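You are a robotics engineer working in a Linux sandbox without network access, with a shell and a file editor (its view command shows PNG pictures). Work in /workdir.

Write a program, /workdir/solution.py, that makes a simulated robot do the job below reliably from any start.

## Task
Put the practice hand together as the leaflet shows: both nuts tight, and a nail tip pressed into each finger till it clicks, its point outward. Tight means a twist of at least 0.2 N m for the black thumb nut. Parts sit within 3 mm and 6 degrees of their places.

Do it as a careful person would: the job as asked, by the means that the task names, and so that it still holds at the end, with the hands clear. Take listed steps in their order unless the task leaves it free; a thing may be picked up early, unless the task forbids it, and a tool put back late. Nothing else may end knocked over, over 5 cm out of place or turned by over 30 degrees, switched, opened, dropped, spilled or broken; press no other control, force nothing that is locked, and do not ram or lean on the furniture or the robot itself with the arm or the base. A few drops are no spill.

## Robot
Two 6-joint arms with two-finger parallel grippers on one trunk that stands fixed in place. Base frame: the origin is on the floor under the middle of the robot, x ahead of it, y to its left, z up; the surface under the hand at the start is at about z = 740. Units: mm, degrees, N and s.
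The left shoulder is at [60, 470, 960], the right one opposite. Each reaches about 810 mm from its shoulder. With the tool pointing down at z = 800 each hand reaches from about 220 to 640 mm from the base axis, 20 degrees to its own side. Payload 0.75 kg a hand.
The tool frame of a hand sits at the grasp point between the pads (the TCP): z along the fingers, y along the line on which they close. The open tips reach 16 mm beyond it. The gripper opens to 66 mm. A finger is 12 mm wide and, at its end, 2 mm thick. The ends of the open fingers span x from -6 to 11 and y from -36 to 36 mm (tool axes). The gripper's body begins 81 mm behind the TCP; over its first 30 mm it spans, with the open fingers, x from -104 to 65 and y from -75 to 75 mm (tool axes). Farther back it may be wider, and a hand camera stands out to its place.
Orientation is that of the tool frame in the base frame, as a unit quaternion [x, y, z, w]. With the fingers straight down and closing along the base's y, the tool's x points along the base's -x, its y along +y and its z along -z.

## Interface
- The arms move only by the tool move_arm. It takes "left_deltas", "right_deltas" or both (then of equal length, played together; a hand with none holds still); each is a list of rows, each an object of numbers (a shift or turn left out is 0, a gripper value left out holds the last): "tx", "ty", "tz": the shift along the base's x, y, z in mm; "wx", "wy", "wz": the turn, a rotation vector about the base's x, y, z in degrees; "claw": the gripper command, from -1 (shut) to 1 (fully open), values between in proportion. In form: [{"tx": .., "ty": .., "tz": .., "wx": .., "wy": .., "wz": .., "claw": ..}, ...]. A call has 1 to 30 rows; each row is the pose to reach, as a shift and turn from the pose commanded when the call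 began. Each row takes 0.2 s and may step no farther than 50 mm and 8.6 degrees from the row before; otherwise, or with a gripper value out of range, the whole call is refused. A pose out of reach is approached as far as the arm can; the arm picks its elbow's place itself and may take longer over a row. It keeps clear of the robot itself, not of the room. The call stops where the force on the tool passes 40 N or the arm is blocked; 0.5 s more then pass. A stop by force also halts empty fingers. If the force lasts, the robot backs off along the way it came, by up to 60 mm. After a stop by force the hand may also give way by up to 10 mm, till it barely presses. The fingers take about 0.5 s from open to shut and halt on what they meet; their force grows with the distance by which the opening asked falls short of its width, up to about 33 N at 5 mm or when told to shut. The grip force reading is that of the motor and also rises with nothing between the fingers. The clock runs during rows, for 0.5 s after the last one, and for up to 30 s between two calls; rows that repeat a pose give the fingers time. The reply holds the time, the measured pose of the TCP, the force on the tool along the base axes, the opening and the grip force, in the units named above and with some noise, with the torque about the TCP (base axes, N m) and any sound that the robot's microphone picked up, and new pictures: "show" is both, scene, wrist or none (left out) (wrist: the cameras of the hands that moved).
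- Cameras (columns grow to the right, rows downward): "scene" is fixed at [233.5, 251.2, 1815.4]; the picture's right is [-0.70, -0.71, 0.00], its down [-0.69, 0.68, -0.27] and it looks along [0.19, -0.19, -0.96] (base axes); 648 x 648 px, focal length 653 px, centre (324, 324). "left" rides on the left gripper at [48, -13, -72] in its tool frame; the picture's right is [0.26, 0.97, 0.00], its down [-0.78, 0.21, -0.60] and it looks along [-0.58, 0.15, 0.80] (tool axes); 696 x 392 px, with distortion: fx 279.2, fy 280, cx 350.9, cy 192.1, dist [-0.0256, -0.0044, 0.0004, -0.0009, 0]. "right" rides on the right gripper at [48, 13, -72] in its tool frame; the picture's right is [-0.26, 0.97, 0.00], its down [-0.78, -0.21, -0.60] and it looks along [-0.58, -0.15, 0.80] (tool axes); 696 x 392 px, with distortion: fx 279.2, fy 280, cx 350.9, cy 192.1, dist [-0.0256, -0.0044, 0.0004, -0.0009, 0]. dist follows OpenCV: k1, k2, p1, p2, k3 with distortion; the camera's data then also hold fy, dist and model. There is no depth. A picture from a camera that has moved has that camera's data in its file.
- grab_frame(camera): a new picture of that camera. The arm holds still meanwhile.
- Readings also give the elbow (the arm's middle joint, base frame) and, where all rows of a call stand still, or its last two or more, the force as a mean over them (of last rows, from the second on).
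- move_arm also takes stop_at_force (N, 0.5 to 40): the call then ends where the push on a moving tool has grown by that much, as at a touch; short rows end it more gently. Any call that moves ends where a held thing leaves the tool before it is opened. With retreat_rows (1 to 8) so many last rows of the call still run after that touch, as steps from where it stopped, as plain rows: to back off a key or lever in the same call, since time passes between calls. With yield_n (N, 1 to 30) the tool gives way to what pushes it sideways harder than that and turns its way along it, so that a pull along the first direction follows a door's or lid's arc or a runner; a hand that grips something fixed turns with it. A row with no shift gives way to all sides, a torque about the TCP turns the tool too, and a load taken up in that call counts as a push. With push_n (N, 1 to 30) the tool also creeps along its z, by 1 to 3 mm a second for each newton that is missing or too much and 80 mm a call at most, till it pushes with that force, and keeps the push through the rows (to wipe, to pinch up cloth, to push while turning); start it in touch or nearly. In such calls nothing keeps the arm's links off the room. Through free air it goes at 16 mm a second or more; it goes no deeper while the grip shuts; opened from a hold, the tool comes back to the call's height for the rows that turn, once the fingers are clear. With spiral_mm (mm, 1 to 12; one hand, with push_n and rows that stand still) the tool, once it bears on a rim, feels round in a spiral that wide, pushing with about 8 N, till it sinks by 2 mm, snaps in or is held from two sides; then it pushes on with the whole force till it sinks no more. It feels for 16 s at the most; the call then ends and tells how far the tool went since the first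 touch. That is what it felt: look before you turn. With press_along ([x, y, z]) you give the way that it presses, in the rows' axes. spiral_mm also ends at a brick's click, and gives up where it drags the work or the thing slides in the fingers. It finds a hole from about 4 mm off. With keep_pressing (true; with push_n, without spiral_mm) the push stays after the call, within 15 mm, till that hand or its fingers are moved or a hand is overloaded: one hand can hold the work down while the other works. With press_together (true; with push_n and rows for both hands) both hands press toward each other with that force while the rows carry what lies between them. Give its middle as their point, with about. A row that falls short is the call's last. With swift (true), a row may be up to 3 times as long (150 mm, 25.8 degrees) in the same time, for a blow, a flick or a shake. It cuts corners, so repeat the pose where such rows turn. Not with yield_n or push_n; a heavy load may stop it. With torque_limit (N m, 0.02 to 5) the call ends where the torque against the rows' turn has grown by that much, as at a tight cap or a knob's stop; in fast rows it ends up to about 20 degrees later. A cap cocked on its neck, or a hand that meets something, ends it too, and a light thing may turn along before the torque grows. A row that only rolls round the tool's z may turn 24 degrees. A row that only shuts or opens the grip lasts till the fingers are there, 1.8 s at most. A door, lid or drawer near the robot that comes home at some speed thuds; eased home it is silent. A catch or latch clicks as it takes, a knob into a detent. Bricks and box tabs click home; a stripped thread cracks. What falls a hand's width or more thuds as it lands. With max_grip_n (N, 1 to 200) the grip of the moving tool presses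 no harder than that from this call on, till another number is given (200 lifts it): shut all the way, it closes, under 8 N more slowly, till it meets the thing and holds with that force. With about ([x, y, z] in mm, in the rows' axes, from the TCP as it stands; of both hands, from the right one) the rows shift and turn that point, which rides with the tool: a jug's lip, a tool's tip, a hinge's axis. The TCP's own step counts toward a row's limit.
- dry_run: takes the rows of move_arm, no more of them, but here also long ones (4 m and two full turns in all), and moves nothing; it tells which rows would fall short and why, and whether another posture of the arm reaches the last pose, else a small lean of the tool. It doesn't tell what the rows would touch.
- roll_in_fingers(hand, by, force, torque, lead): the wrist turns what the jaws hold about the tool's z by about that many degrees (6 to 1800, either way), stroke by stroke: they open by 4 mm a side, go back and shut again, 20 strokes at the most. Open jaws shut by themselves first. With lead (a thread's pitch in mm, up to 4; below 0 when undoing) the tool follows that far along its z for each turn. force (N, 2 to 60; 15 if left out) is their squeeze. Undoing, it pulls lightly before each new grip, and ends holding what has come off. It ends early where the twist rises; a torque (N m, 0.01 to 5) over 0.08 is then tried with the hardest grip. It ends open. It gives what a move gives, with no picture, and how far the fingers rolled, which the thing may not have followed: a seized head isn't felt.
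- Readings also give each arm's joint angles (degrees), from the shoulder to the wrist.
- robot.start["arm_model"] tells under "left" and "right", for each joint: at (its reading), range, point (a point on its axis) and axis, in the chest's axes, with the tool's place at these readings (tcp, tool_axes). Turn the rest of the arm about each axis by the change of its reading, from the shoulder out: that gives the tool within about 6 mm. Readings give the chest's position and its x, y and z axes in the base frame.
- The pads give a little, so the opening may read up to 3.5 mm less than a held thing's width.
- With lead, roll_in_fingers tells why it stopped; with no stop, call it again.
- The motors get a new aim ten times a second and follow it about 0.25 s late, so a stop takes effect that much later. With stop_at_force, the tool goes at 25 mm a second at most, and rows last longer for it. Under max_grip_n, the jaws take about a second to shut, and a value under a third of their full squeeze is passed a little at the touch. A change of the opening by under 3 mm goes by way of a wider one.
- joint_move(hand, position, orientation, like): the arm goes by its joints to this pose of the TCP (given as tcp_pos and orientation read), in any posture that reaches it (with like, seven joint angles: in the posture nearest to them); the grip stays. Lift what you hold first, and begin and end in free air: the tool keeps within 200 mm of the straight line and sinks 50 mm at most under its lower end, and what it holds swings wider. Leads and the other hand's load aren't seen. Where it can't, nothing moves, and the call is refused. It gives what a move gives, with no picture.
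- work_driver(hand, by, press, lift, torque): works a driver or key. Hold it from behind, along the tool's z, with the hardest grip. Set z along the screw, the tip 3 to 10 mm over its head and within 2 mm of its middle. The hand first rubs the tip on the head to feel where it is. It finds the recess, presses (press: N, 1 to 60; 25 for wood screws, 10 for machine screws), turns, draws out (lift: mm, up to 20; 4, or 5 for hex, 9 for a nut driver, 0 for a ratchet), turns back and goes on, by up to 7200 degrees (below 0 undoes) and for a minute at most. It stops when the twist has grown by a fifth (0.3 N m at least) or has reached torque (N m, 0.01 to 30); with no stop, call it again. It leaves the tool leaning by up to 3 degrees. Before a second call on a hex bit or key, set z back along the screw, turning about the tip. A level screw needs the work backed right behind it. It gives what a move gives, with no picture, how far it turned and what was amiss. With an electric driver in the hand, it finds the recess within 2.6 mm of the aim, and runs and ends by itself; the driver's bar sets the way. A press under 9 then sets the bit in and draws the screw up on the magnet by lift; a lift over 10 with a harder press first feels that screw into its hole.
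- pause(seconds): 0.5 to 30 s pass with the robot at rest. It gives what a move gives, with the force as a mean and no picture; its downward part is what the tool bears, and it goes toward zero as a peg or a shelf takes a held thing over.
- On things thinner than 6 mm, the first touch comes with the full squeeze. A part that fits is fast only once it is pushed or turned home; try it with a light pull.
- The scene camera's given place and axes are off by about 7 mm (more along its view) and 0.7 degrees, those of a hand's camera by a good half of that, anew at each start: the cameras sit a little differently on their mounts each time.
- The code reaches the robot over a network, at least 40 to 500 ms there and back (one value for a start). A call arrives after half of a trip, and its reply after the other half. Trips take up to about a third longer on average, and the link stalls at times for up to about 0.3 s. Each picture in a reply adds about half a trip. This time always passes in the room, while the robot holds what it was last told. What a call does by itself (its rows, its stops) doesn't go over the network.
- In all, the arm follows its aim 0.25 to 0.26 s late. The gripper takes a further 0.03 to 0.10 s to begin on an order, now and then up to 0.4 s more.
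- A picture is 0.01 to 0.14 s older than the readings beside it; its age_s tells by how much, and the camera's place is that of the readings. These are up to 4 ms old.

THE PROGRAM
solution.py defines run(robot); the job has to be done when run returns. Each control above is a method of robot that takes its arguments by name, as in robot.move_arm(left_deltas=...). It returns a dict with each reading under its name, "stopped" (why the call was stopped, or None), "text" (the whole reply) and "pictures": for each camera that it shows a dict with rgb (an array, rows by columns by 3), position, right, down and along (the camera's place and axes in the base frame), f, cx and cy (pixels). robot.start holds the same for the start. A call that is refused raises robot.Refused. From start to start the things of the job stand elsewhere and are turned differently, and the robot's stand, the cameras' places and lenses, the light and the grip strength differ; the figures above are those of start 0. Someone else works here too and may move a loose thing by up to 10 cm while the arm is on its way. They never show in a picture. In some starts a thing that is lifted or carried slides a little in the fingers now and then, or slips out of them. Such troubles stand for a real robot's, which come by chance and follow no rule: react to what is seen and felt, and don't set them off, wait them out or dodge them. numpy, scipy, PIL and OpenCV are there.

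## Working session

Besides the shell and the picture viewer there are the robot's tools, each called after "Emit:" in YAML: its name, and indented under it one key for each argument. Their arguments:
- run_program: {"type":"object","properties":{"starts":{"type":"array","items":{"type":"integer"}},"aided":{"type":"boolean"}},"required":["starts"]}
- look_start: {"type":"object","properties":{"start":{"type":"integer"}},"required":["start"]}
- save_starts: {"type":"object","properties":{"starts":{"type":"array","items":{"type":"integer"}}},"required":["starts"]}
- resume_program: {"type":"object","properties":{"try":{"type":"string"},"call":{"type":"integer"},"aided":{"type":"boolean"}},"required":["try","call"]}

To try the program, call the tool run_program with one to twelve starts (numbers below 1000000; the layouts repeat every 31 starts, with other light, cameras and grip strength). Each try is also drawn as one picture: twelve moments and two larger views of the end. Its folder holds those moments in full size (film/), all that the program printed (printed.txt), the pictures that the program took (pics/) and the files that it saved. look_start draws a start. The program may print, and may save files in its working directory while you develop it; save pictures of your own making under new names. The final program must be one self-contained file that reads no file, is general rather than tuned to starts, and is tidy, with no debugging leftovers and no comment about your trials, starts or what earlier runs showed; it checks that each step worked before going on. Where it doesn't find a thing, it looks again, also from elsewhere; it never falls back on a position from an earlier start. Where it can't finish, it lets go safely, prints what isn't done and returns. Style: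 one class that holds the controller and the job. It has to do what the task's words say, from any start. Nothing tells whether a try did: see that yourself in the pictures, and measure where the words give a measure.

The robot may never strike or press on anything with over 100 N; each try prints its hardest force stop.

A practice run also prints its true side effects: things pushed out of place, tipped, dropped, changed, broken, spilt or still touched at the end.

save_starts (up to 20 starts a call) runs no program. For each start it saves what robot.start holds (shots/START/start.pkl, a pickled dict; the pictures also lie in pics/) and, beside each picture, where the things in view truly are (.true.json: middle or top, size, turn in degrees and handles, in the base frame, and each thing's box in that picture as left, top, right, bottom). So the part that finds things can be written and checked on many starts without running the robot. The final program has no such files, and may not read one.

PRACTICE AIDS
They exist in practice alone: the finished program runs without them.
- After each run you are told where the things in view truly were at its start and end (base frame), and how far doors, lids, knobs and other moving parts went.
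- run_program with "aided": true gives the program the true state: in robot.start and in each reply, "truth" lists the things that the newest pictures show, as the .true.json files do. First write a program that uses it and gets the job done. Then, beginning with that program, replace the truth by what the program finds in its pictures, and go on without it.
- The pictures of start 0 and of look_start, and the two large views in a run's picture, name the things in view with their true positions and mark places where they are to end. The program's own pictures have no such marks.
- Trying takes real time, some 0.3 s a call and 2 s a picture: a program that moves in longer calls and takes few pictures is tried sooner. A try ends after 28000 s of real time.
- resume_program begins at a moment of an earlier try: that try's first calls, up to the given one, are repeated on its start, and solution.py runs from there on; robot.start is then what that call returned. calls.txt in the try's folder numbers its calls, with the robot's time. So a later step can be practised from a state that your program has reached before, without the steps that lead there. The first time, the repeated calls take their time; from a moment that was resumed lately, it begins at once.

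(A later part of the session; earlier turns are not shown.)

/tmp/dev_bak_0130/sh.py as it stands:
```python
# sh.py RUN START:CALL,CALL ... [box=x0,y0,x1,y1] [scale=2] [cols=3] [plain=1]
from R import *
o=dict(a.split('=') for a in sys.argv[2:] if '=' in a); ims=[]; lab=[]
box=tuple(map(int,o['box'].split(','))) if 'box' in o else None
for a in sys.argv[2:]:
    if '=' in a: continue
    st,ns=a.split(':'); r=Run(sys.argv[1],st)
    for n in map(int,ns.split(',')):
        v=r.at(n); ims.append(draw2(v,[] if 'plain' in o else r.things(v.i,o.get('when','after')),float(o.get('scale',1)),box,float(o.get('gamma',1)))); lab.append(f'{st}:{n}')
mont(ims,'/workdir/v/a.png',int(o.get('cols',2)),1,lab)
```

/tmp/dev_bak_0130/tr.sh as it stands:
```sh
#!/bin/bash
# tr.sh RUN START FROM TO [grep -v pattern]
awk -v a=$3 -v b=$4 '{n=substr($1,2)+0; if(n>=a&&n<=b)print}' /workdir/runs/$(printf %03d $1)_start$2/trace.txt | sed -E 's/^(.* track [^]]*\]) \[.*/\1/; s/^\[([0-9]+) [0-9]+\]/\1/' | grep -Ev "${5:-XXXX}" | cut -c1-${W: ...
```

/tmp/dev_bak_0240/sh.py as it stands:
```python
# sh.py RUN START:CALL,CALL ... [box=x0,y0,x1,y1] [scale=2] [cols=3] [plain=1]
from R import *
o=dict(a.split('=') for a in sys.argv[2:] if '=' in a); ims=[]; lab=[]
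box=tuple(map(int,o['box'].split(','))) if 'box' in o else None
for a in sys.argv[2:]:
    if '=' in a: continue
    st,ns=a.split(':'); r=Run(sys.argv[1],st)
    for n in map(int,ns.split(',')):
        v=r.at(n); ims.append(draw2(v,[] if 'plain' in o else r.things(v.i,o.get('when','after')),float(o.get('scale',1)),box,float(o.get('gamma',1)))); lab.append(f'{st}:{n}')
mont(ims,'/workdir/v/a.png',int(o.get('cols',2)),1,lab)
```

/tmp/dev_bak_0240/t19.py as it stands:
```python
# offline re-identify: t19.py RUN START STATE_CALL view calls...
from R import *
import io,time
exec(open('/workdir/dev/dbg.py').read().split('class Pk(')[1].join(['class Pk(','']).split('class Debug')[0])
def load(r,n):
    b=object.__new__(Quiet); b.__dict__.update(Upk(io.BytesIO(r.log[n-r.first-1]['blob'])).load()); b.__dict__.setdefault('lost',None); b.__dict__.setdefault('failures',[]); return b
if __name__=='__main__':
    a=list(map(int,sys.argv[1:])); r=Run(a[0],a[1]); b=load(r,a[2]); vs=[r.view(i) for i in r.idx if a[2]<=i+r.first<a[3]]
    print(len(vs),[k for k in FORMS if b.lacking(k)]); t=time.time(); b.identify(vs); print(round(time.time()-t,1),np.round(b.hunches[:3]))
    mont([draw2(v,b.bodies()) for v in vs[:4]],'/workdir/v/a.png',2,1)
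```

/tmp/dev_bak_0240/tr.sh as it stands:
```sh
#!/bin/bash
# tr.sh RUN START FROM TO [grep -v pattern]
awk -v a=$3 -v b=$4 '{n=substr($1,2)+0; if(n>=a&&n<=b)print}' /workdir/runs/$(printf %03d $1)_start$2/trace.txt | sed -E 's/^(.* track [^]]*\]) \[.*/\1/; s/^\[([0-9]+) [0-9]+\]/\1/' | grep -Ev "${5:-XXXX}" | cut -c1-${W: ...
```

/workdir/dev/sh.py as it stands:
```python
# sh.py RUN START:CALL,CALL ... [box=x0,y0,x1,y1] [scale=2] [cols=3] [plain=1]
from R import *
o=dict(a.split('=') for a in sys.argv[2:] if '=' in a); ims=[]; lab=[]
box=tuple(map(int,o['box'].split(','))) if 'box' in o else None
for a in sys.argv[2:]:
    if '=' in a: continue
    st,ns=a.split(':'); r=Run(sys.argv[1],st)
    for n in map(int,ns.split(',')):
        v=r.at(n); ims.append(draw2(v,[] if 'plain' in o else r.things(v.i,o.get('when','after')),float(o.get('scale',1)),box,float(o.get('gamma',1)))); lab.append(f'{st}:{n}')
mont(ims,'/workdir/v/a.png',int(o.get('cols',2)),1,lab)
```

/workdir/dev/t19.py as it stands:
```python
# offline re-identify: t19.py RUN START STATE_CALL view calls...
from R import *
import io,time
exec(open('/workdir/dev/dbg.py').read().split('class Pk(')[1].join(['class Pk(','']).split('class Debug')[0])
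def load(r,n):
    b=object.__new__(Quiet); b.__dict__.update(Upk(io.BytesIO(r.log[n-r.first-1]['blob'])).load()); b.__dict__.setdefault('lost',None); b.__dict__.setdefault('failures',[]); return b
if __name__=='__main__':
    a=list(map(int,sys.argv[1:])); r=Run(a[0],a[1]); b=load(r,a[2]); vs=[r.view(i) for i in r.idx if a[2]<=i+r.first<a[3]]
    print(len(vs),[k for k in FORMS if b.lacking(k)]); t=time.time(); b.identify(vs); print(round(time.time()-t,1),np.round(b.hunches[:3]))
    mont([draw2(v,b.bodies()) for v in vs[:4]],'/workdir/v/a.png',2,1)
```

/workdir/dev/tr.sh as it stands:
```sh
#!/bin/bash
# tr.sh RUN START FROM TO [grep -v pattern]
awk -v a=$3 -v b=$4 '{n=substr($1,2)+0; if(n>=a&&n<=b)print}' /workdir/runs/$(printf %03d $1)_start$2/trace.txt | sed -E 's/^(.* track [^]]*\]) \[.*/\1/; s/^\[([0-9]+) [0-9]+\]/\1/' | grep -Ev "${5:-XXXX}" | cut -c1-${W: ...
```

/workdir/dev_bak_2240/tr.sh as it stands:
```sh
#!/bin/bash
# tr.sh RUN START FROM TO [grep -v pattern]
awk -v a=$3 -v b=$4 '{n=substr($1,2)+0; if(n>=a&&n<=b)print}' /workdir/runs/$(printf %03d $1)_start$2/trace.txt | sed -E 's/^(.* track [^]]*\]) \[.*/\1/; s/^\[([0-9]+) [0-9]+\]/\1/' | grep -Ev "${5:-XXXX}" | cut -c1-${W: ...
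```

View /workdir/v/a.png

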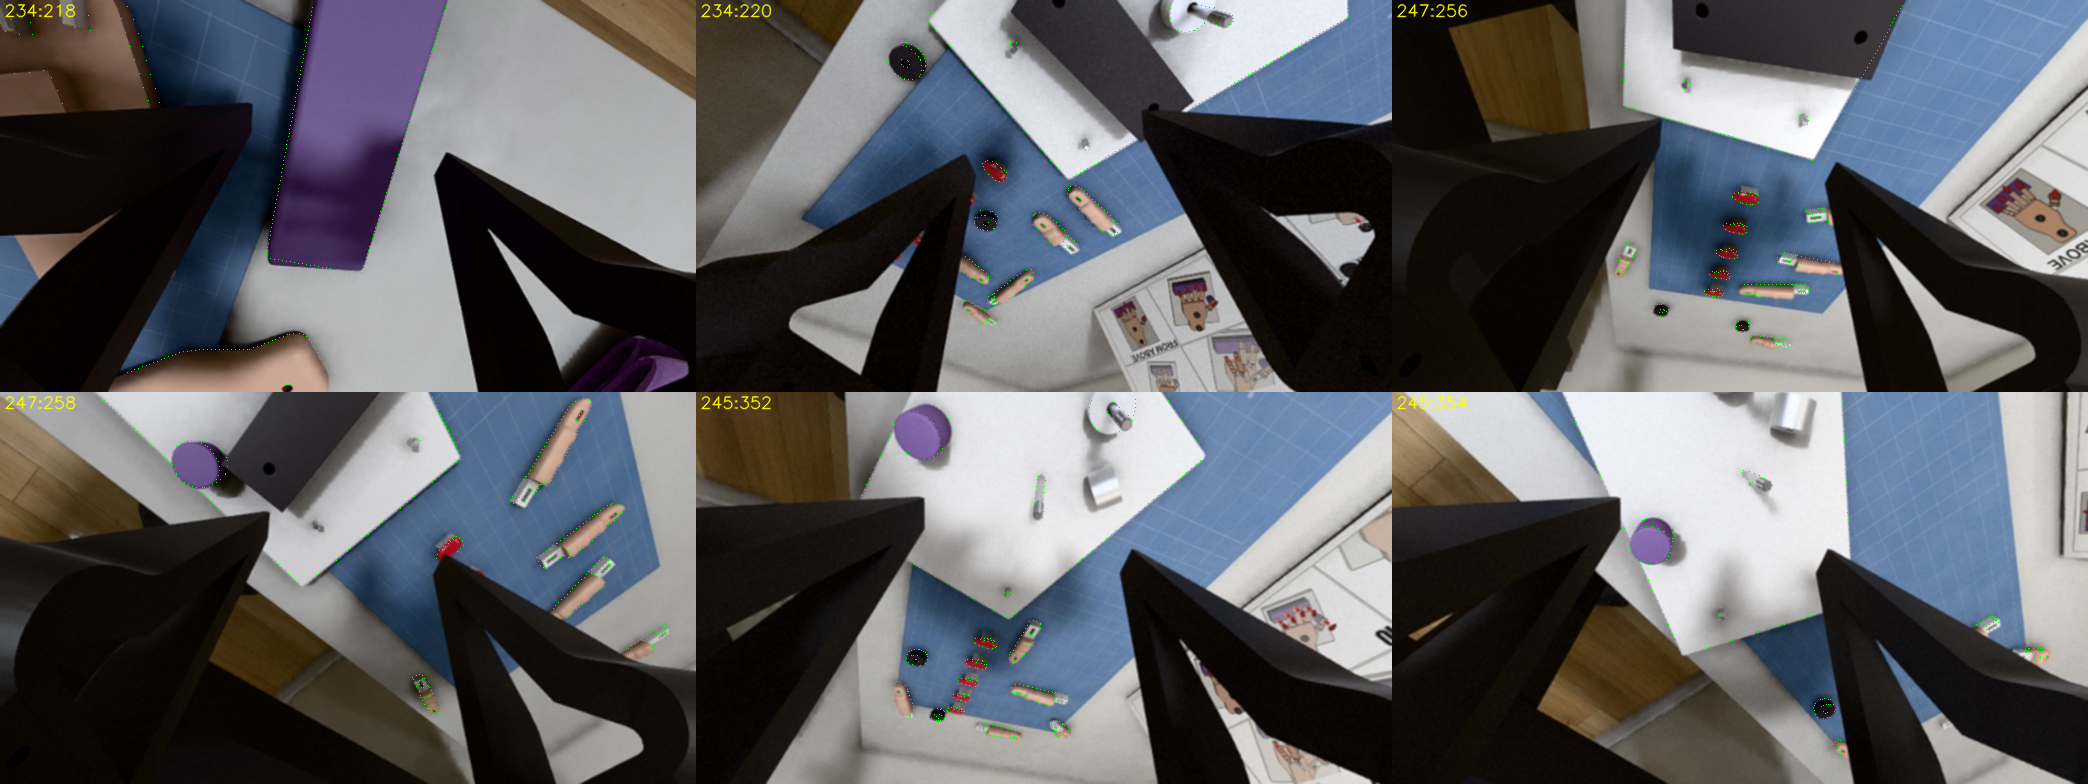

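```bash
cd /workdir/dev; W=150 bash tr.sh 35 244 165 200 approach | head -16; echo; W=150 bash tr.sh 35 245 140 260 approach | head -40; echo; W=150 bash tr.sh 35 242 514 850 approach | head -50
```

```text
166 track rest 0.97 129 [-0.2 -0.37 0.1 0. -0.06 0.07]
166 final 0.85 [0.24 -0.32 0.37 0.24 0.2 -0.13]
166 MOVE front riser 1.0 left [0. 0. 8.] [-21. 9. 134.] [388.4 85.3 757.7 -121.4 0.1] 
168 track riser 0.98 130 [0.33 -0.25 0.32 0.11 -0.04 0.54]
174 closed 25.2 25.4 [-0.08 0.89 0.39 -0.07 -0.28 -0.04]
177 track riser 0.4 139 [-0.39 -0.09 -0.55 0.17 -0.4 0.01]
177 TROUBLE the front riser has shifted in the jaws
179 track riser 0.76 139 [0.38 -0.23 -0.17 0.1 0.54 0.21]
185 track riser 1.0 137 [-0.32 -0.91 0.07 -0.53 0.45 0.64]
185 MOVE front riser 0.0 left [0. 0. 8.] [0. 0. -45.] [388.4 85.3 757.7 -1.4 0.1] 
187 track riser 0.98 162 [-0.21 -0.19 0.12 0.46 -0.38 0.14]
192 closed 25.2 25.2 [0.01 1.1 -0.72 0.16 0.02 0.1]
195 track riser 0.93 157 [0.29 -0.47 -0.24 0.04 -0.22 0.04]
195 crept [0.28 -0.14 0.94]
195 track rest 0.93 138 [0.2 0.21 -0.14 -0.03 -0.07 -0.08]
199 enter [0.37 0.16 63.03] [-5.2 5.2 0.9]

141 dragged 0.92 [1.45 0.29 -1.82]
141 DRAG [435. 23. -109.] 2.9 [424. 29. -100.] 1.8
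141 MOVE rear riser 2.0 left [0. 0. 8.] [-44. 6. 159.] [475.6 107.6 758. -109.3 0.] 
143 track riser 0.93 162 [0.18 -0.12 0.14 -0.22 -0.24 -0.64]
150 closed 25.3 33.3 [-1.48 0.91 -0.35 -0.02 0.46 -0.93]
154 track riser 0.36 136 [-0.16 -0.34 -0.04 0.69 -0.24 -0.35]
154 TROUBLE the rear riser has shifted in the jaws
157 track riser 1.0 136 [0.26 -0.02 0.46 -0.33 0.11 -0.78]
163 track riser 0.96 163 [-0.65 -0.71 0. -0.71 -1.14 -0.56]
163 MOVE rear riser 0.3 left [0. 0. 8.] [-5. -9. -60.] [475.6 107.6 758. 10.7 0.] 
165 track riser 0.96 182 [-0.25 -0.02 0.16 0.33 0.88 -0.51]
171 closed 25.3 32.6 [-0.43 0.93 0.06 -0.01 -0.01 0.19]
173 TROUBLE the riser slipped out of the jaws
250 MOVE rear riser 2.7 right [0. 0. 8.] [0. 37. 0.] [475.6 107.6 758. -109.3 0.] 
253 track riser 0.95 151 [0.21 0.43 0.26 -0.15 0.04 0.89]
258 closed 26.5 33.0 [0.16 0.04 -0.6 -0.16 -0.23 -0.14]

514 NOTE DROP nut [-88. 10. 92.] [349.0, 111.0, 772.0] 120
514 TROUBLE the nut dropped
525 found nut 0.64 [348.2 116.1 770.1 3.3 77.5]
525 MOVE rear nut 2.8 right [0. 0. 6.] [-39. 22. 115.] [413.6 141.5 807.6 139.4 0.2] 
528 track nut 0.88 134 [0.56 0.4 -0.26 -0.08 0.23 -1.16]
533 closed 24.3 33.1 [-0.81 0.48 -0.26 -0.13 0.43 -0.09]
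537 track nut 1.06 108 [0.16 0.24 -0.38 1.04 -0.02 -0.38]
537 crept [-0.95 0.13 0.11]
537 track rest 0.77 55 [-0.54 0.07 -0.21 -0.02 0.04 0.12]
542 enter [-0.67 0.55 14.4] [-3.9 -5.3 1.7]
543 press 3 [-0.67 0.55 14.4] -> [-0.01 -0.68 9.66] [-2.3 -1.4 1.9] 24.3
545 track nut 0.82 107 [-0.03 -0.06 -0.19 -0.29 0.11 -0.14]
545 in [0.32 -0.08 6.84] [-0.34 0.21 -0.3] [-8.2 -11.6 0.9] 24.1
545 seated [0.32 -0.08 6.84]
550 track rest 0.83 82 [0.21 0.06 -0. 0. 0.05 -0.04]
550 final 0.85 [0.09 -0.12 0.18 -0.02 -0.19 0.06]
553 track rest 0.93 100 [0.34 0.25 0.16 0.04 0.06 -0.2]
562 stroke [10.28 -6.74 -25.15] 149.0 [-0.2, 0.09, 0.13] 23.0 False
567 stroke [-1.42 0.9 -0.51] 151.0 [-0.01, 0.05, 0.15] 24.8 False
577 stroke [-2.49 1.59 -0.35] 149.0 [-0.09, -0.03, 0.09] 23.2 False
582 stroke [-1.9 0.78 -0.35] 150.0 [-0.19, 0.07, 0.11] 23.9 False
592 stroke [-3.57 1.97 -1.61] 149.0 [-0.11, 0.09, 0.12] 24.8 False
597 stroke [-1.71 0.76 -0.1] 150.0 [-0.03, 0.12, 0.13] 23.0 False
609 stroke [-2.4 1.58 -0.32] 150.0 [-0.14, 0.05, 0.07] 23.9 False
619 stroke [-2.74 0.78 -0.83] -40.0 [0.01, 0.09, -0.38] 23.0 True
631 TIGHT [0. 0.12 0.13 0.48] 0.08 23.0 33.6
635 track nut 1.06 151 [0.72 0.41 -5.61 -0.16 -0.02 -0.24]
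635 NOTE nut [0.81 0.28 1.07]
635 TROUBLE the nut is out of reach
650 found nut 0.67 [358.3 118.8 756.3 -0.1 4.8]
650 MOVE front nut 0.8 left [0. 0. 6.] [-7. -17. -45.] [401.7 76.9 807.5 -10.7 0.] 
652 track nut 0.58 147 [0.14 -5.48 0.42 -7.4 -1.07 -0.98]
652 TROUBLE the nut is not where it was
713 TROUBLE no nut is to be found
755 found nut 0.66 [412.9 120.8 817.7 102.7 84.8]
755 MOVE front nut 0.6 left [0.41 -0.01 6.21] [-2. -45. -0.] [532.5 456.4 743.1 -0.4 24.8] relay
758 track nut 0.65 96 [0.22 0.86 -0.36 2.61 0.63 -0.88]
764 closed 22.9 33.2 [-0.22 -0.16 0.65 0.15 -0.12 0.73]
766 TROUBLE the nut slipped out of the jaws
775 found nut 0.67 [318.1 189.8 757.5 0.4 0.]
775 MOVE front nut 0.1 left [0. 0. 6.] [-0. -0. -105.] [401.7 76.9 807.5 64.3 0.] 
777 track nut 0.37 145 [0.41 -2.12 -0.04 0.1 0.1 0.16]
777 TROUBLE the nut is not where it was
816 found nut 0.71 [331. 307. 758.3 19.2 0.3]
816 MOVE front nut 0.2 left [0. 0. 6.] [0. 0. 30.] [401.7 76.9 807.5 -70.7 0.] 
818 track nut 0.87 149 [0.72 -0.34 -0.2 -0.48 0.23 0.29]
826 closed 24.8 33.2 [-3.06 2.01 3.04 -0.13 -0.22 -0.14]
829 track nut 1.07 112 [0.19 -0.26 -0.33 0.22 -0.42 0.36]
829 crept [0.17 -0.12 -2.72]
829 track rest 0.01 25 [-0. -0.02 0. -0. 0. 0.]
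```

```bash
cd /workdir/dev; W=130 bash tr.sh 35 245 346 1265 approach | grep -E "found|track riser" | head -16; echo; W=130 bash tr.sh 35 249 148 1500 approach | grep -E "found|track riser" | head -10; cat > t53.py <<'EOF'
from t19 import *
import glob
# rise in lifts
out=[]
for run in (34,35):
  for d in sorted(glob.glob(f'/workdir/runs/{run:03d}_start*')):
    L=pickle.load(open(d+'/log.pkl','rb'))['log']
    for i,l in enumerate(L[:-1]):
        if l['kw'].get('max_grip_n') and not L[i+1]['kw'].get('max_grip_n'):
            k=[k for k in L[i+1]['kw'] if 'deltas' in k]
            if not k: continue
            row=L[i+1]['kw'][k[0]][0]; h=k[0][:-7]
            if row['tz']>14 and abs(row['wz'])<5: out.append((round(L[i+1]['reply'][h+'_tcp_pos'][2]-l['reply'][h+'_tcp_pos'][2],1),L[i+1]['reply'][h+'_force'][2],d[-3:],i+2))
out.sort(); print(len(out),out[:8],np.percentile([o[0] for o in out],[5,50,95]))
EOF
python3 t53.py; sed -n 1,22p p2_vision.py; sed -n 98,212p p2_vision.py
```

```text
441 found riser 0.68 [572.7 -401.5 754.2 -76.6 43.6]
443 track riser 0.15 150 [0.24 -0.63 -0.23 0.02 -0.33 0.46]
528 TROUBLE no riser is to be found
621 TROUBLE no riser is to be found
712 TROUBLE no riser is to be found
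803 TROUBLE no riser is to be found
881 found riser 0.72 [405.3 139.6 771.8 56.4 88.9]
883 track riser 0.13 161 [0.18 0.3 0.03 -0.12 -0.54 -0.04]
928 found riser 0.71 [405.4 139.5 772. 56.6 88.6]
930 track riser 0.59 109 [0.75 0.66 -0.66 2.12 -0.84 -0.91]
1018 found riser 0.72 [405.2 140.2 771.9 84.4 87.1]
1020 track riser 0.47 159 [-3.87 6.56 0.04 -4.82 -0.25 1.01]
1106 TROUBLE no riser is to be found
1151 found riser 0.72 [405. 139.8 771.9 76.6 88.4]
1153 track riser 0.26 156 [0.44 -0. -0.02 0.46 -0.02 0.36]
1245 TROUBLE no riser is to be found

242 found riser 0.67 [497.9 167.7 773.2 39.3 87.2]
244 track riser 0.1 105 [0.05 -0.31 -0.21 -0.13 -0. 0.05]
252 found riser 0.67 [415.2 -202.7 759.9 -109.7 93.1]
255 track riser 0.35 140 [-0.62 0.26 0.04 -0.37 -0.03 2.89]
348 track riser 0.95 161 [0.68 -0.68 0.15 0.54 -0.4 0.64]
356 track riser 0.9 158 [-0.73 0.76 -3.88 -0.32 0.32 -0.3]
363 track riser 0.95 157 [0.02 -0.04 -0.38 0.18 0.25 -0.02]
546 TROUBLE no riser is to be found
636 TROUBLE no riser is to be found
728 TROUBLE no riser is to be found
# ---------------------------------------------------------------- fitting shapes to pictures

TABLE, BLUE, WHITE, SKIN, PURPLE, RED, BLACK, HOLE, STEEL, JAW = range(10)
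TINTS = np.array([[170, 170, 170], [85, 115, 155], [200, 200, 200], [205, 160, 138], [105, 72, 150],
                  [165, 30, 38], [35, 35, 38], [25, 22, 22], [110, 110, 110], [18, 18, 18]], float)


def contrast_table():
    """For each pair of tints: the colour direction that tells them apart whatever the shading, and how well."""
    step = TINTS[:, None] - TINTS[None]
    grey = step.mean(axis=2, keepdims=True)
    dark = TINTS.max(axis=1) < 50
    share = np.where(dark[:, None] | dark[None], 1.0, 0.08)[..., None]
    table = unit(step - grey + share * grey + 1e-6)
    either_way = (norm(step - grey, axis=2) < 15) & (dark[:, None] == dark[None])
    table[either_way] = 3 ** -0.5
    return table, np.where(either_way, np.where(dark, 0.08, 0.4), 1)


CONTRAST, PLAINNESS = contrast_table()


def outline(view, form, frame, others, count=260):
    """Points on the edges of a body that ought to show in the picture, or None."""
    eye = carry(inverse(frame), view.pose[:3, 3])
    facing = np.einsum('ijk,ik->ij', form.faces, unit(eye - form.ends[:, 0]))
    rim = (facing[:, 0] > 0) != (facing[:, 1] > 0)
    sharp = np.einsum('ij,ij->i', form.faces[:, 0], form.faces[:, 1]) < 0.3
    crease = sharp & (facing.min(axis=1) > 0) & (form.faces[:, :, 2].max(axis=1) > 0.9)
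    crease &= ~np.isin(form.tints[form.owner], (HOLE, JAW, STEEL))
    corners, depth = project(view, carry(frame, form.ends))
    size = np.array(view.rgb.shape[1::-1])
    framed = ((corners > -30) & (corners < size + 30)).all(axis=(1, 2)) & (depth.min(axis=1) > 20)
    chosen = np.nonzero((rim | crease) & framed)[0]
    if not len(chosen):
        return None
    length = norm(corners[chosen, 1] - corners[chosen, 0], axis=1) + 1e-9
    total = np.cumsum(length)
    marks = np.arange(0.5, total[-1], max(2.0, total[-1] / count))
    if not len(marks):
        return None
    slot = np.searchsorted(total, marks)
    edge, part = chosen[slot], ((total[slot] - marks) / length[slot])[:, None]
    points = form.ends[edge, 0] * part + form.ends[edge, 1] * (1 - part)
    pixels, depth = project(view, carry(frame, points))
    normal = unit(corners[edge, 1] - corners[edge, 0]) @ [[0, 1], [-1, 0]]
    faces = form.faces[edge]
    top = faces[np.arange(len(edge)), faces[:, :, 2].argmax(axis=1)]
    outward = faces.sum(axis=1) - crease[edge, None] * 2 * top
    beyond = project(view, carry(frame, points + 0.1 * outward))[0] - pixels
    normal *= np.where((beyond * normal).sum(axis=1) < 0, -1, 1)[:, None]
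    found = cast(view, np.vstack([pixels - 0.4 * normal, pixels + 1.5 * normal]), [(form, frame)] + others)
    (_, far), (body, next_body), (piece, next_piece), (tint, next_tint) = (np.split(a, 2) for a in found)
    same_piece = (next_body == 0) & (next_piece == piece)
    keep = (body == 0) & (piece == form.owner[edge]) & (crease[edge] == same_piece)
    keep &= same_piece | (far > depth - 4)
    keep &= same_piece | (tint != next_tint) | (far > depth + 6)
    keep &= sample(view.clear, pixels) > 0.99
    if keep.sum() < 6:
        return None
    # An upright white face takes on the colour of what it stands on.
    upright = faces[np.arange(len(edge)), facing[edge].argmax(axis=1)] @ frame[2, :3] < 0.5
    next_tint[upright & (tint == WHITE) & (next_tint == BLUE)] = WHITE
    return Record(points=points[keep], pixels=pixels[keep], normal=normal[keep], piece=piece[keep],
                  tint=tint[keep], colour=CONTRAST[tint, next_tint][keep], plain=PLAINNESS[tint, next_tint][keep])


def peaks(response, steps, floor):
    """Places and heights of the three best maxima of each row."""
    left, middle, right = response[:, :-2], response[:, 1:-1], response[:, 2:]
    height = np.where((middle > left) & (middle >= right) & (middle > floor), middle, 0)
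    place = steps[1:-1] + 0.5 * (right - left) / np.maximum(2 * middle - left - right, 1e-6) * (steps[1] - steps[0])
    best = np.argsort(-height, axis=1)[:, :3]
    height, place = np.take_along_axis(height, best, 1), np.take_along_axis(place, best, 1)
    return np.where(height > 0, place, 1e3), height


def cross_sections(view, marks, span, sides):
    """Steps across each mark, the colours met there and whether the picture is clear there."""
    steps = np.arange(-span - 1.5, span + 1.6, 0.5)
    across = marks.pixels[:, None] + steps[:, None] * marks.normal[:, None]
    along = (marks.normal @ [[0, 1], [-1, 0]])[:, None]
    colours = sum(sample(view.rgb, across + side * along) for side in sides) / len(sides)
    return steps, colours, sample(view.clear, across) > 0.99


def find_edges(view, marks, span):
    """Looks across each mark for the colour step that belongs there."""
    steps, colours, clear = cross_sections(view, marks, span, (-1, 0, 1))
    profile = np.einsum('ijk,ik->ij', colours, marks.colour)
    drop = profile[:, :-4] + profile[:, 1:-3] - profile[:, 3:-1] - profile[:, 4:]
    drop = np.where(marks.plain[:, None] < 1, abs(drop), drop) * clear[:, 2:-2]
    marks.offset, height = peaks(drop, steps[2:-2], 7.0)
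    marks.trust = np.minimum(height / 20, 1) * (height / np.maximum(height[:, :1], 1e-6)) ** 1.5
    marks.trust *= np.where(marks.plain < 1, 0.6, 1)[:, None]
    return marks


def equations(view, marks, frame, about, width):
    """Normal equations for the twist about a point that puts a body's marks on the edges found."""
    rows = np.arange(len(marks.points))
    points = carry(frame, marks.points)
    pixels, depth = project(view, points)
    miss = marks.offset - ((pixels - marks.pixels) * marks.normal).sum(axis=1)[:, None]
    weight = marks.trust / (1 + (miss / width) ** 2) ** 2
    best = weight.argmax(axis=1)
    marks.miss = miss[rows, best]
    plane = (pixels - view.centre) / view.focal
    pull = np.c_[marks.normal, -(marks.normal * plane).sum(axis=1)] @ view.pose[:3, :3].T
    pull *= (view.focal / np.maximum(depth, 20))[:, None]
    slopes = np.c_[pull, np.cross(points - about, pull) * RAD]
    weighted = slopes.T * weight[rows, best] * min(1, 120 / len(rows)) / max(1, width) ** 2
    return weighted @ slopes, weighted @ marks.miss


def fit(views, form, prior, spread, others=(), spans=(10, 4, 2.5)):
    """Fits a body to pictures. `spread` is the covariance of the prior pose's twist."""
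    frame, stiffness = prior, np.linalg.inv(spread)
    for span in spans:
        seen = [(view, outline(view, form, frame, list(others))) for view in views]
        seen = [(view, find_edges(view, marks, span)) for view, marks in seen if marks]
        if not seen:
            return Record(pose=prior, spread=spread, score=0.0, count=0)
        for width in span * np.array([0.9, 0.6, 0.45, 0.35]):
            terms = [equations(view, marks, frame, frame[:3, 3], width) for view, marks in seen]
            certainty, pull = map(sum, zip(*terms))
            frame = twisted(frame, np.linalg.solve(certainty + stiffness,
                                                   pull + stiffness @ twist_between(frame, prior)))
    miss, tint, plain = (np.concatenate([getattr(marks, name) for _, marks in seen])
                         for name in ('miss', 'tint', 'plain'))
    # Edges between two dark faces count only in a light that shows them.
    score = max(np.average(1 / (1 + (miss / 1.2) ** 4), weights=weights / np.sqrt(np.bincount(tint)[tint]))
                for weights in (plain, np.maximum(plain, 0.4)))
    return Record(pose=frame, spread=np.linalg.inv(certainty + stiffness), count=len(miss), score=score)


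def loose(*sigmas):Traceback (most recent call last):
  File "/workdir/dev/t53.py", line 13, in <module>
    if row['tz']>14 and abs(row['wz'])<5: out.append((round(L[i+1]['reply'][h+'_tcp_pos'][2]-l['reply'][h+'_tcp_pos'][2],1),L[i+1]['reply'][h+'_force'][2],d[-3:],i+2))
       ~~~^^^^^^
KeyError: 'tz'
```

```bash
cd /workdir/dev; sed -i "s/row\['tz'\]>14/row.get('tz',0)>14/" t53.py; python3 t53.py; W=130 bash tr.sh 35 248 209 260 approach | head -8; python3 sh.py 35 248:215,217,219,222 247:260,262 cols=3 gamma=0.6 | tail -1
```

```text
438 [(5.2, -14.1, '242', 765), (13.3, -4.3, '244', 604), (13.6, -5.1, '245', 67), (13.9, -3.7, '226', 248), (14.1, -4.8, '239', 160), (14.1, -3.6, '220', 373), (14.1, -3.4, '221', 67), (14.5, -4.7, '228', 67)] [15.2 18.9 20.8]
209 NOTE DROP bolster [77. 3. 96.] [447.0, -49.0, 778.0] 162
209 TROUBLE the bolster dropped
218 found bolster 0.9 [438.6 -33.5 765.7 18.4 18.9]
218 MOVE bolster 0.6 right [0. 0. 14.] [0. -10. 0.] [387.8 -12.1 757.7 -3.9 0.2] 
222 track bolster 1.0 246 [0.63 0.25 -0.36 -0.48 -0.25 0.03]
228 closed 47.2 32.6 [0.32 -1.81 0.13 0.06 -0.04 0.19]
231 track bolster 0.99 208 [-0.08 -0.04 -0.35 -0.39 0.17 -0.01]
231 crept [0.23 0.05 -0.39]
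```

View /workdir/v/a.png

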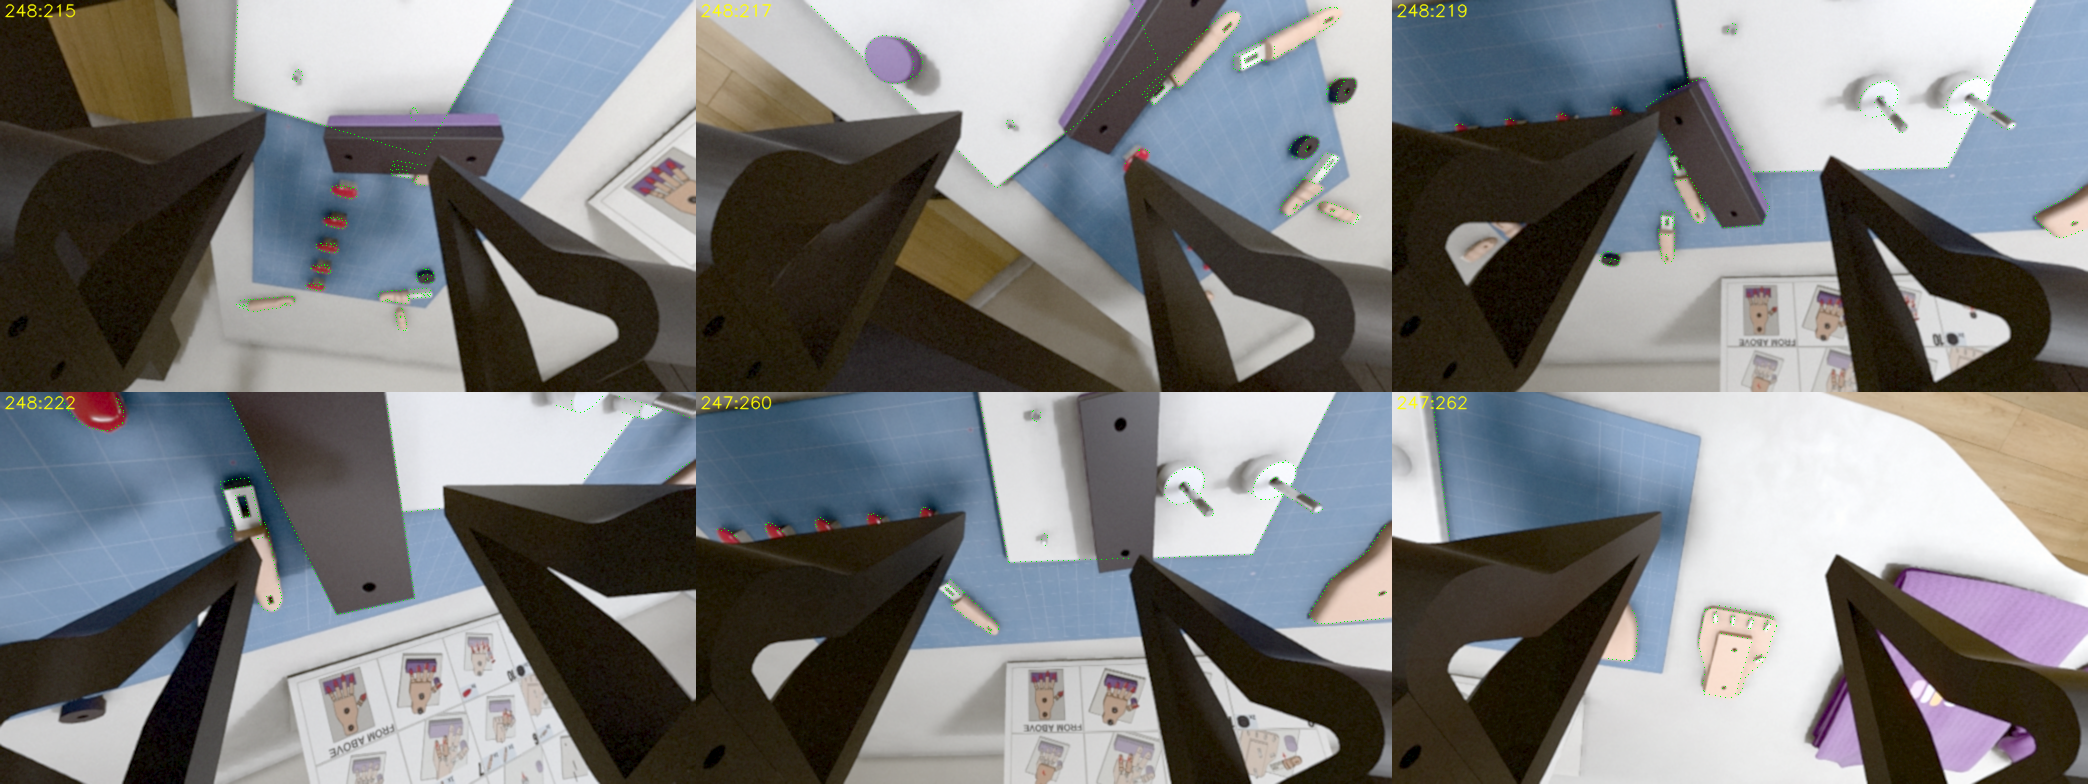

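```bash
cd /workdir/dev; cp -r /workdir/dev /tmp/dev_bak_0510; sed -n 23,97p p2_vision.py; cat t32.py
```

```text
def shape(*pieces):
    """A rigid body made of convex pieces, each given as (tint, corner points)."""
    planes, starts, ends, faces, owner = [], [], [], [], []
    for index, (_, points) in enumerate(pieces):
        hull = ConvexHull(points)
        starts.append(sum(map(len, planes)))
        planes.append(np.unique(hull.equations.round(4), axis=0))
        face, slot = np.nonzero(hull.neighbors > np.arange(len(hull.neighbors))[:, None])
        pair = np.stack([hull.equations[face, :3], hull.equations[hull.neighbors[face, slot], :3]], axis=1)
        corners = np.stack([hull.simplices[face, (slot + 1) % 3], hull.simplices[face, (slot + 2) % 3]], axis=1)
        for (a, b), normals in zip(hull.points[corners], pair):
            if normals[0] @ normals[1] < 0.99999:
                cuts = np.linspace(a, b, int(norm(b - a) / 12) + 2)
                ends += zip(cuts[:-1], cuts[1:])
                faces += [normals] * (len(cuts) - 1)
                owner += [index] * (len(cuts) - 1)
    points = np.vstack([points for _, points in pieces])
    middle = (points.min(axis=0) + points.max(axis=0)) / 2
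    return Record(pieces=pieces, planes=np.vstack(planes).astype(np.float32), starts=np.array(starts),
                  ends=np.array(ends), faces=np.array(faces), owner=np.array(owner),
                  tints=np.array([tint for tint, _ in pieces]), points=points,
                  samples=np.unique(np.vstack(ends + [corners.mean(axis=0) for _, corners in pieces]).round(), axis=0),
                  middle=middle, half=np.ptp(points, axis=0) / 2, radius=norm(points - middle, axis=1).max())


def project(view, points):
    """Pixels and depths of points given in the base frame."""
    local = (np.asarray(points, float) - view.pose[:3, 3]) @ view.pose[:3, :3]
    depth = local[..., 2]
    return local[..., :2] / np.maximum(depth, 1)[..., None] * view.focal + view.centre, depth


def rays(view, pixels):
    """Lines of sight through pixels, scaled to a depth of one."""
    plane = (np.asarray(pixels, float) - view.centre) / view.focal
    return np.concatenate([plane, np.ones_like(plane[..., :1])], axis=-1) @ view.pose[:3, :3].T


def on_level(view, pixels, height):
    sight = rays(view, pixels)
    reach = (height - view.pose[2, 3]) / np.minimum(sight[..., 2:], -1e-3)
    return view.pose[:3, 3] + sight * reach


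def sample(image, pixels):
    pixels = np.asarray(pixels, np.float32)
    grid = pixels.reshape(len(pixels), -1, 2)
    return cv2.remap(image, grid, None, cv2.INTER_LINEAR).reshape(pixels.shape[:-1] + image.shape[2:])


def cast(view, pixels, bodies):
    """For each pixel: depth, body, piece and tint of the nearest of the (shape, pose) bodies."""
    sight, eye = rays(view, pixels), view.pose[:3, 3]
    heading = unit(sight)
    depth = np.full(len(sight), np.inf)
    body, piece, tint = np.full(len(sight), -1), np.full(len(sight), -1), np.full(len(sight), TABLE)
    for index, (form, frame) in enumerate(bodies):
        offset = carry(frame, form.middle) - eye
        near = np.nonzero(offset @ offset - np.maximum(heading @ offset, 0) ** 2 < form.radius ** 2)[0]
        if not len(near):
            continue
        gap = -(form.planes[:, :3] @ carry(inverse(frame), eye) + form.planes[:, 3]).astype(np.float32)
        slope = (sight[near] @ frame[:3, :3]).astype(np.float32) @ form.planes[:, :3].T
        slope[slope == 0] = 1e-9
        reach = gap / slope
        enter = np.maximum.reduceat(np.where(slope < 0, reach, 0), form.starts, axis=1)
        leave = np.minimum.reduceat(np.where(slope > 0, reach, 1e9), form.starts, axis=1)
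        enter[enter >= leave] = np.inf
        closer = enter.min(axis=1) < depth[near]
        near, first = near[closer], enter.argmin(axis=1)[closer]
        depth[near], body[near], piece[near] = enter.min(axis=1)[closer], index, first
        tint[near] = form.tints[first]
    return depth, body, piece, tint


# offline identify benchmark vs truth: t32.py RUNS...
from R import *
import re,time
from multiprocessing import Pool
NM={'riser':'riser','bolster':'bolster','palm':'palm','practice thumb':'thumb','medium':'medium finger','long':'long finger','short':'short finger','domed':'dome','nut':'nut','nail tip':'nail','hand rest':'rest'}
def truth(st):
    out=[]
    for f in glob.glob(f'/workdir/shots/{int(st)%31}/pics/*.true.json'):
        d=json.load(open(f)); d=d['things'] if isinstance(d,dict) else d
        for t in d:
            k=[v for n,v in NM.items() if n in t['name']]
            if k: out.append((k[0],np.array(t['centre'])))
    return out
def one(a):
    n,st=a; r=Run(n,st); b=r.builder(); last=max(i for i in r.idx if not all(abs(e).sum()>0 for e in r.log[i]['before']['errors'])); vs=[r.view(i) for i in r.idx if i<=last]
    b.say=lambda *a:0; t=time.time(); b.identify(vs); T=truth(st)
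    s=''
    for t in b.things:
        d=min([norm((carry(t.pose,t.form.middle)-p)[:2]) for k,p in T if k==t.kind] or [99])
        if t.score<.8 or d>30 or tilt_of(t.pose)>15: s+=f" {t.kind[:3]}{t.score*100:.0f}"+(f"/{tilt_of(t.pose):.0f}" if tilt_of(t.pose)>3 else '')+(f'?{t.pose[:2,3].round()}' if d>30 else '')
    return f'{n}:{st}'+s+' '+' '.join(k.upper() for k in FORMS if b.lacking(k))
if __name__=='__main__':
    A=[tuple(n.split(':')) for n in sys.argv[1:] if ':' in n]+[(n,re.search(r'start(\d+)',d).group(1)) for n in sys.argv[1:] if ':' not in n for d in sorted(glob.glob(f'/workdir/runs/{int(n):03d}_start*/trace.txt'))]
    with Pool(2,maxtasksperchild=2) as p:
        for s in p.imap(one,A): print(s)
```

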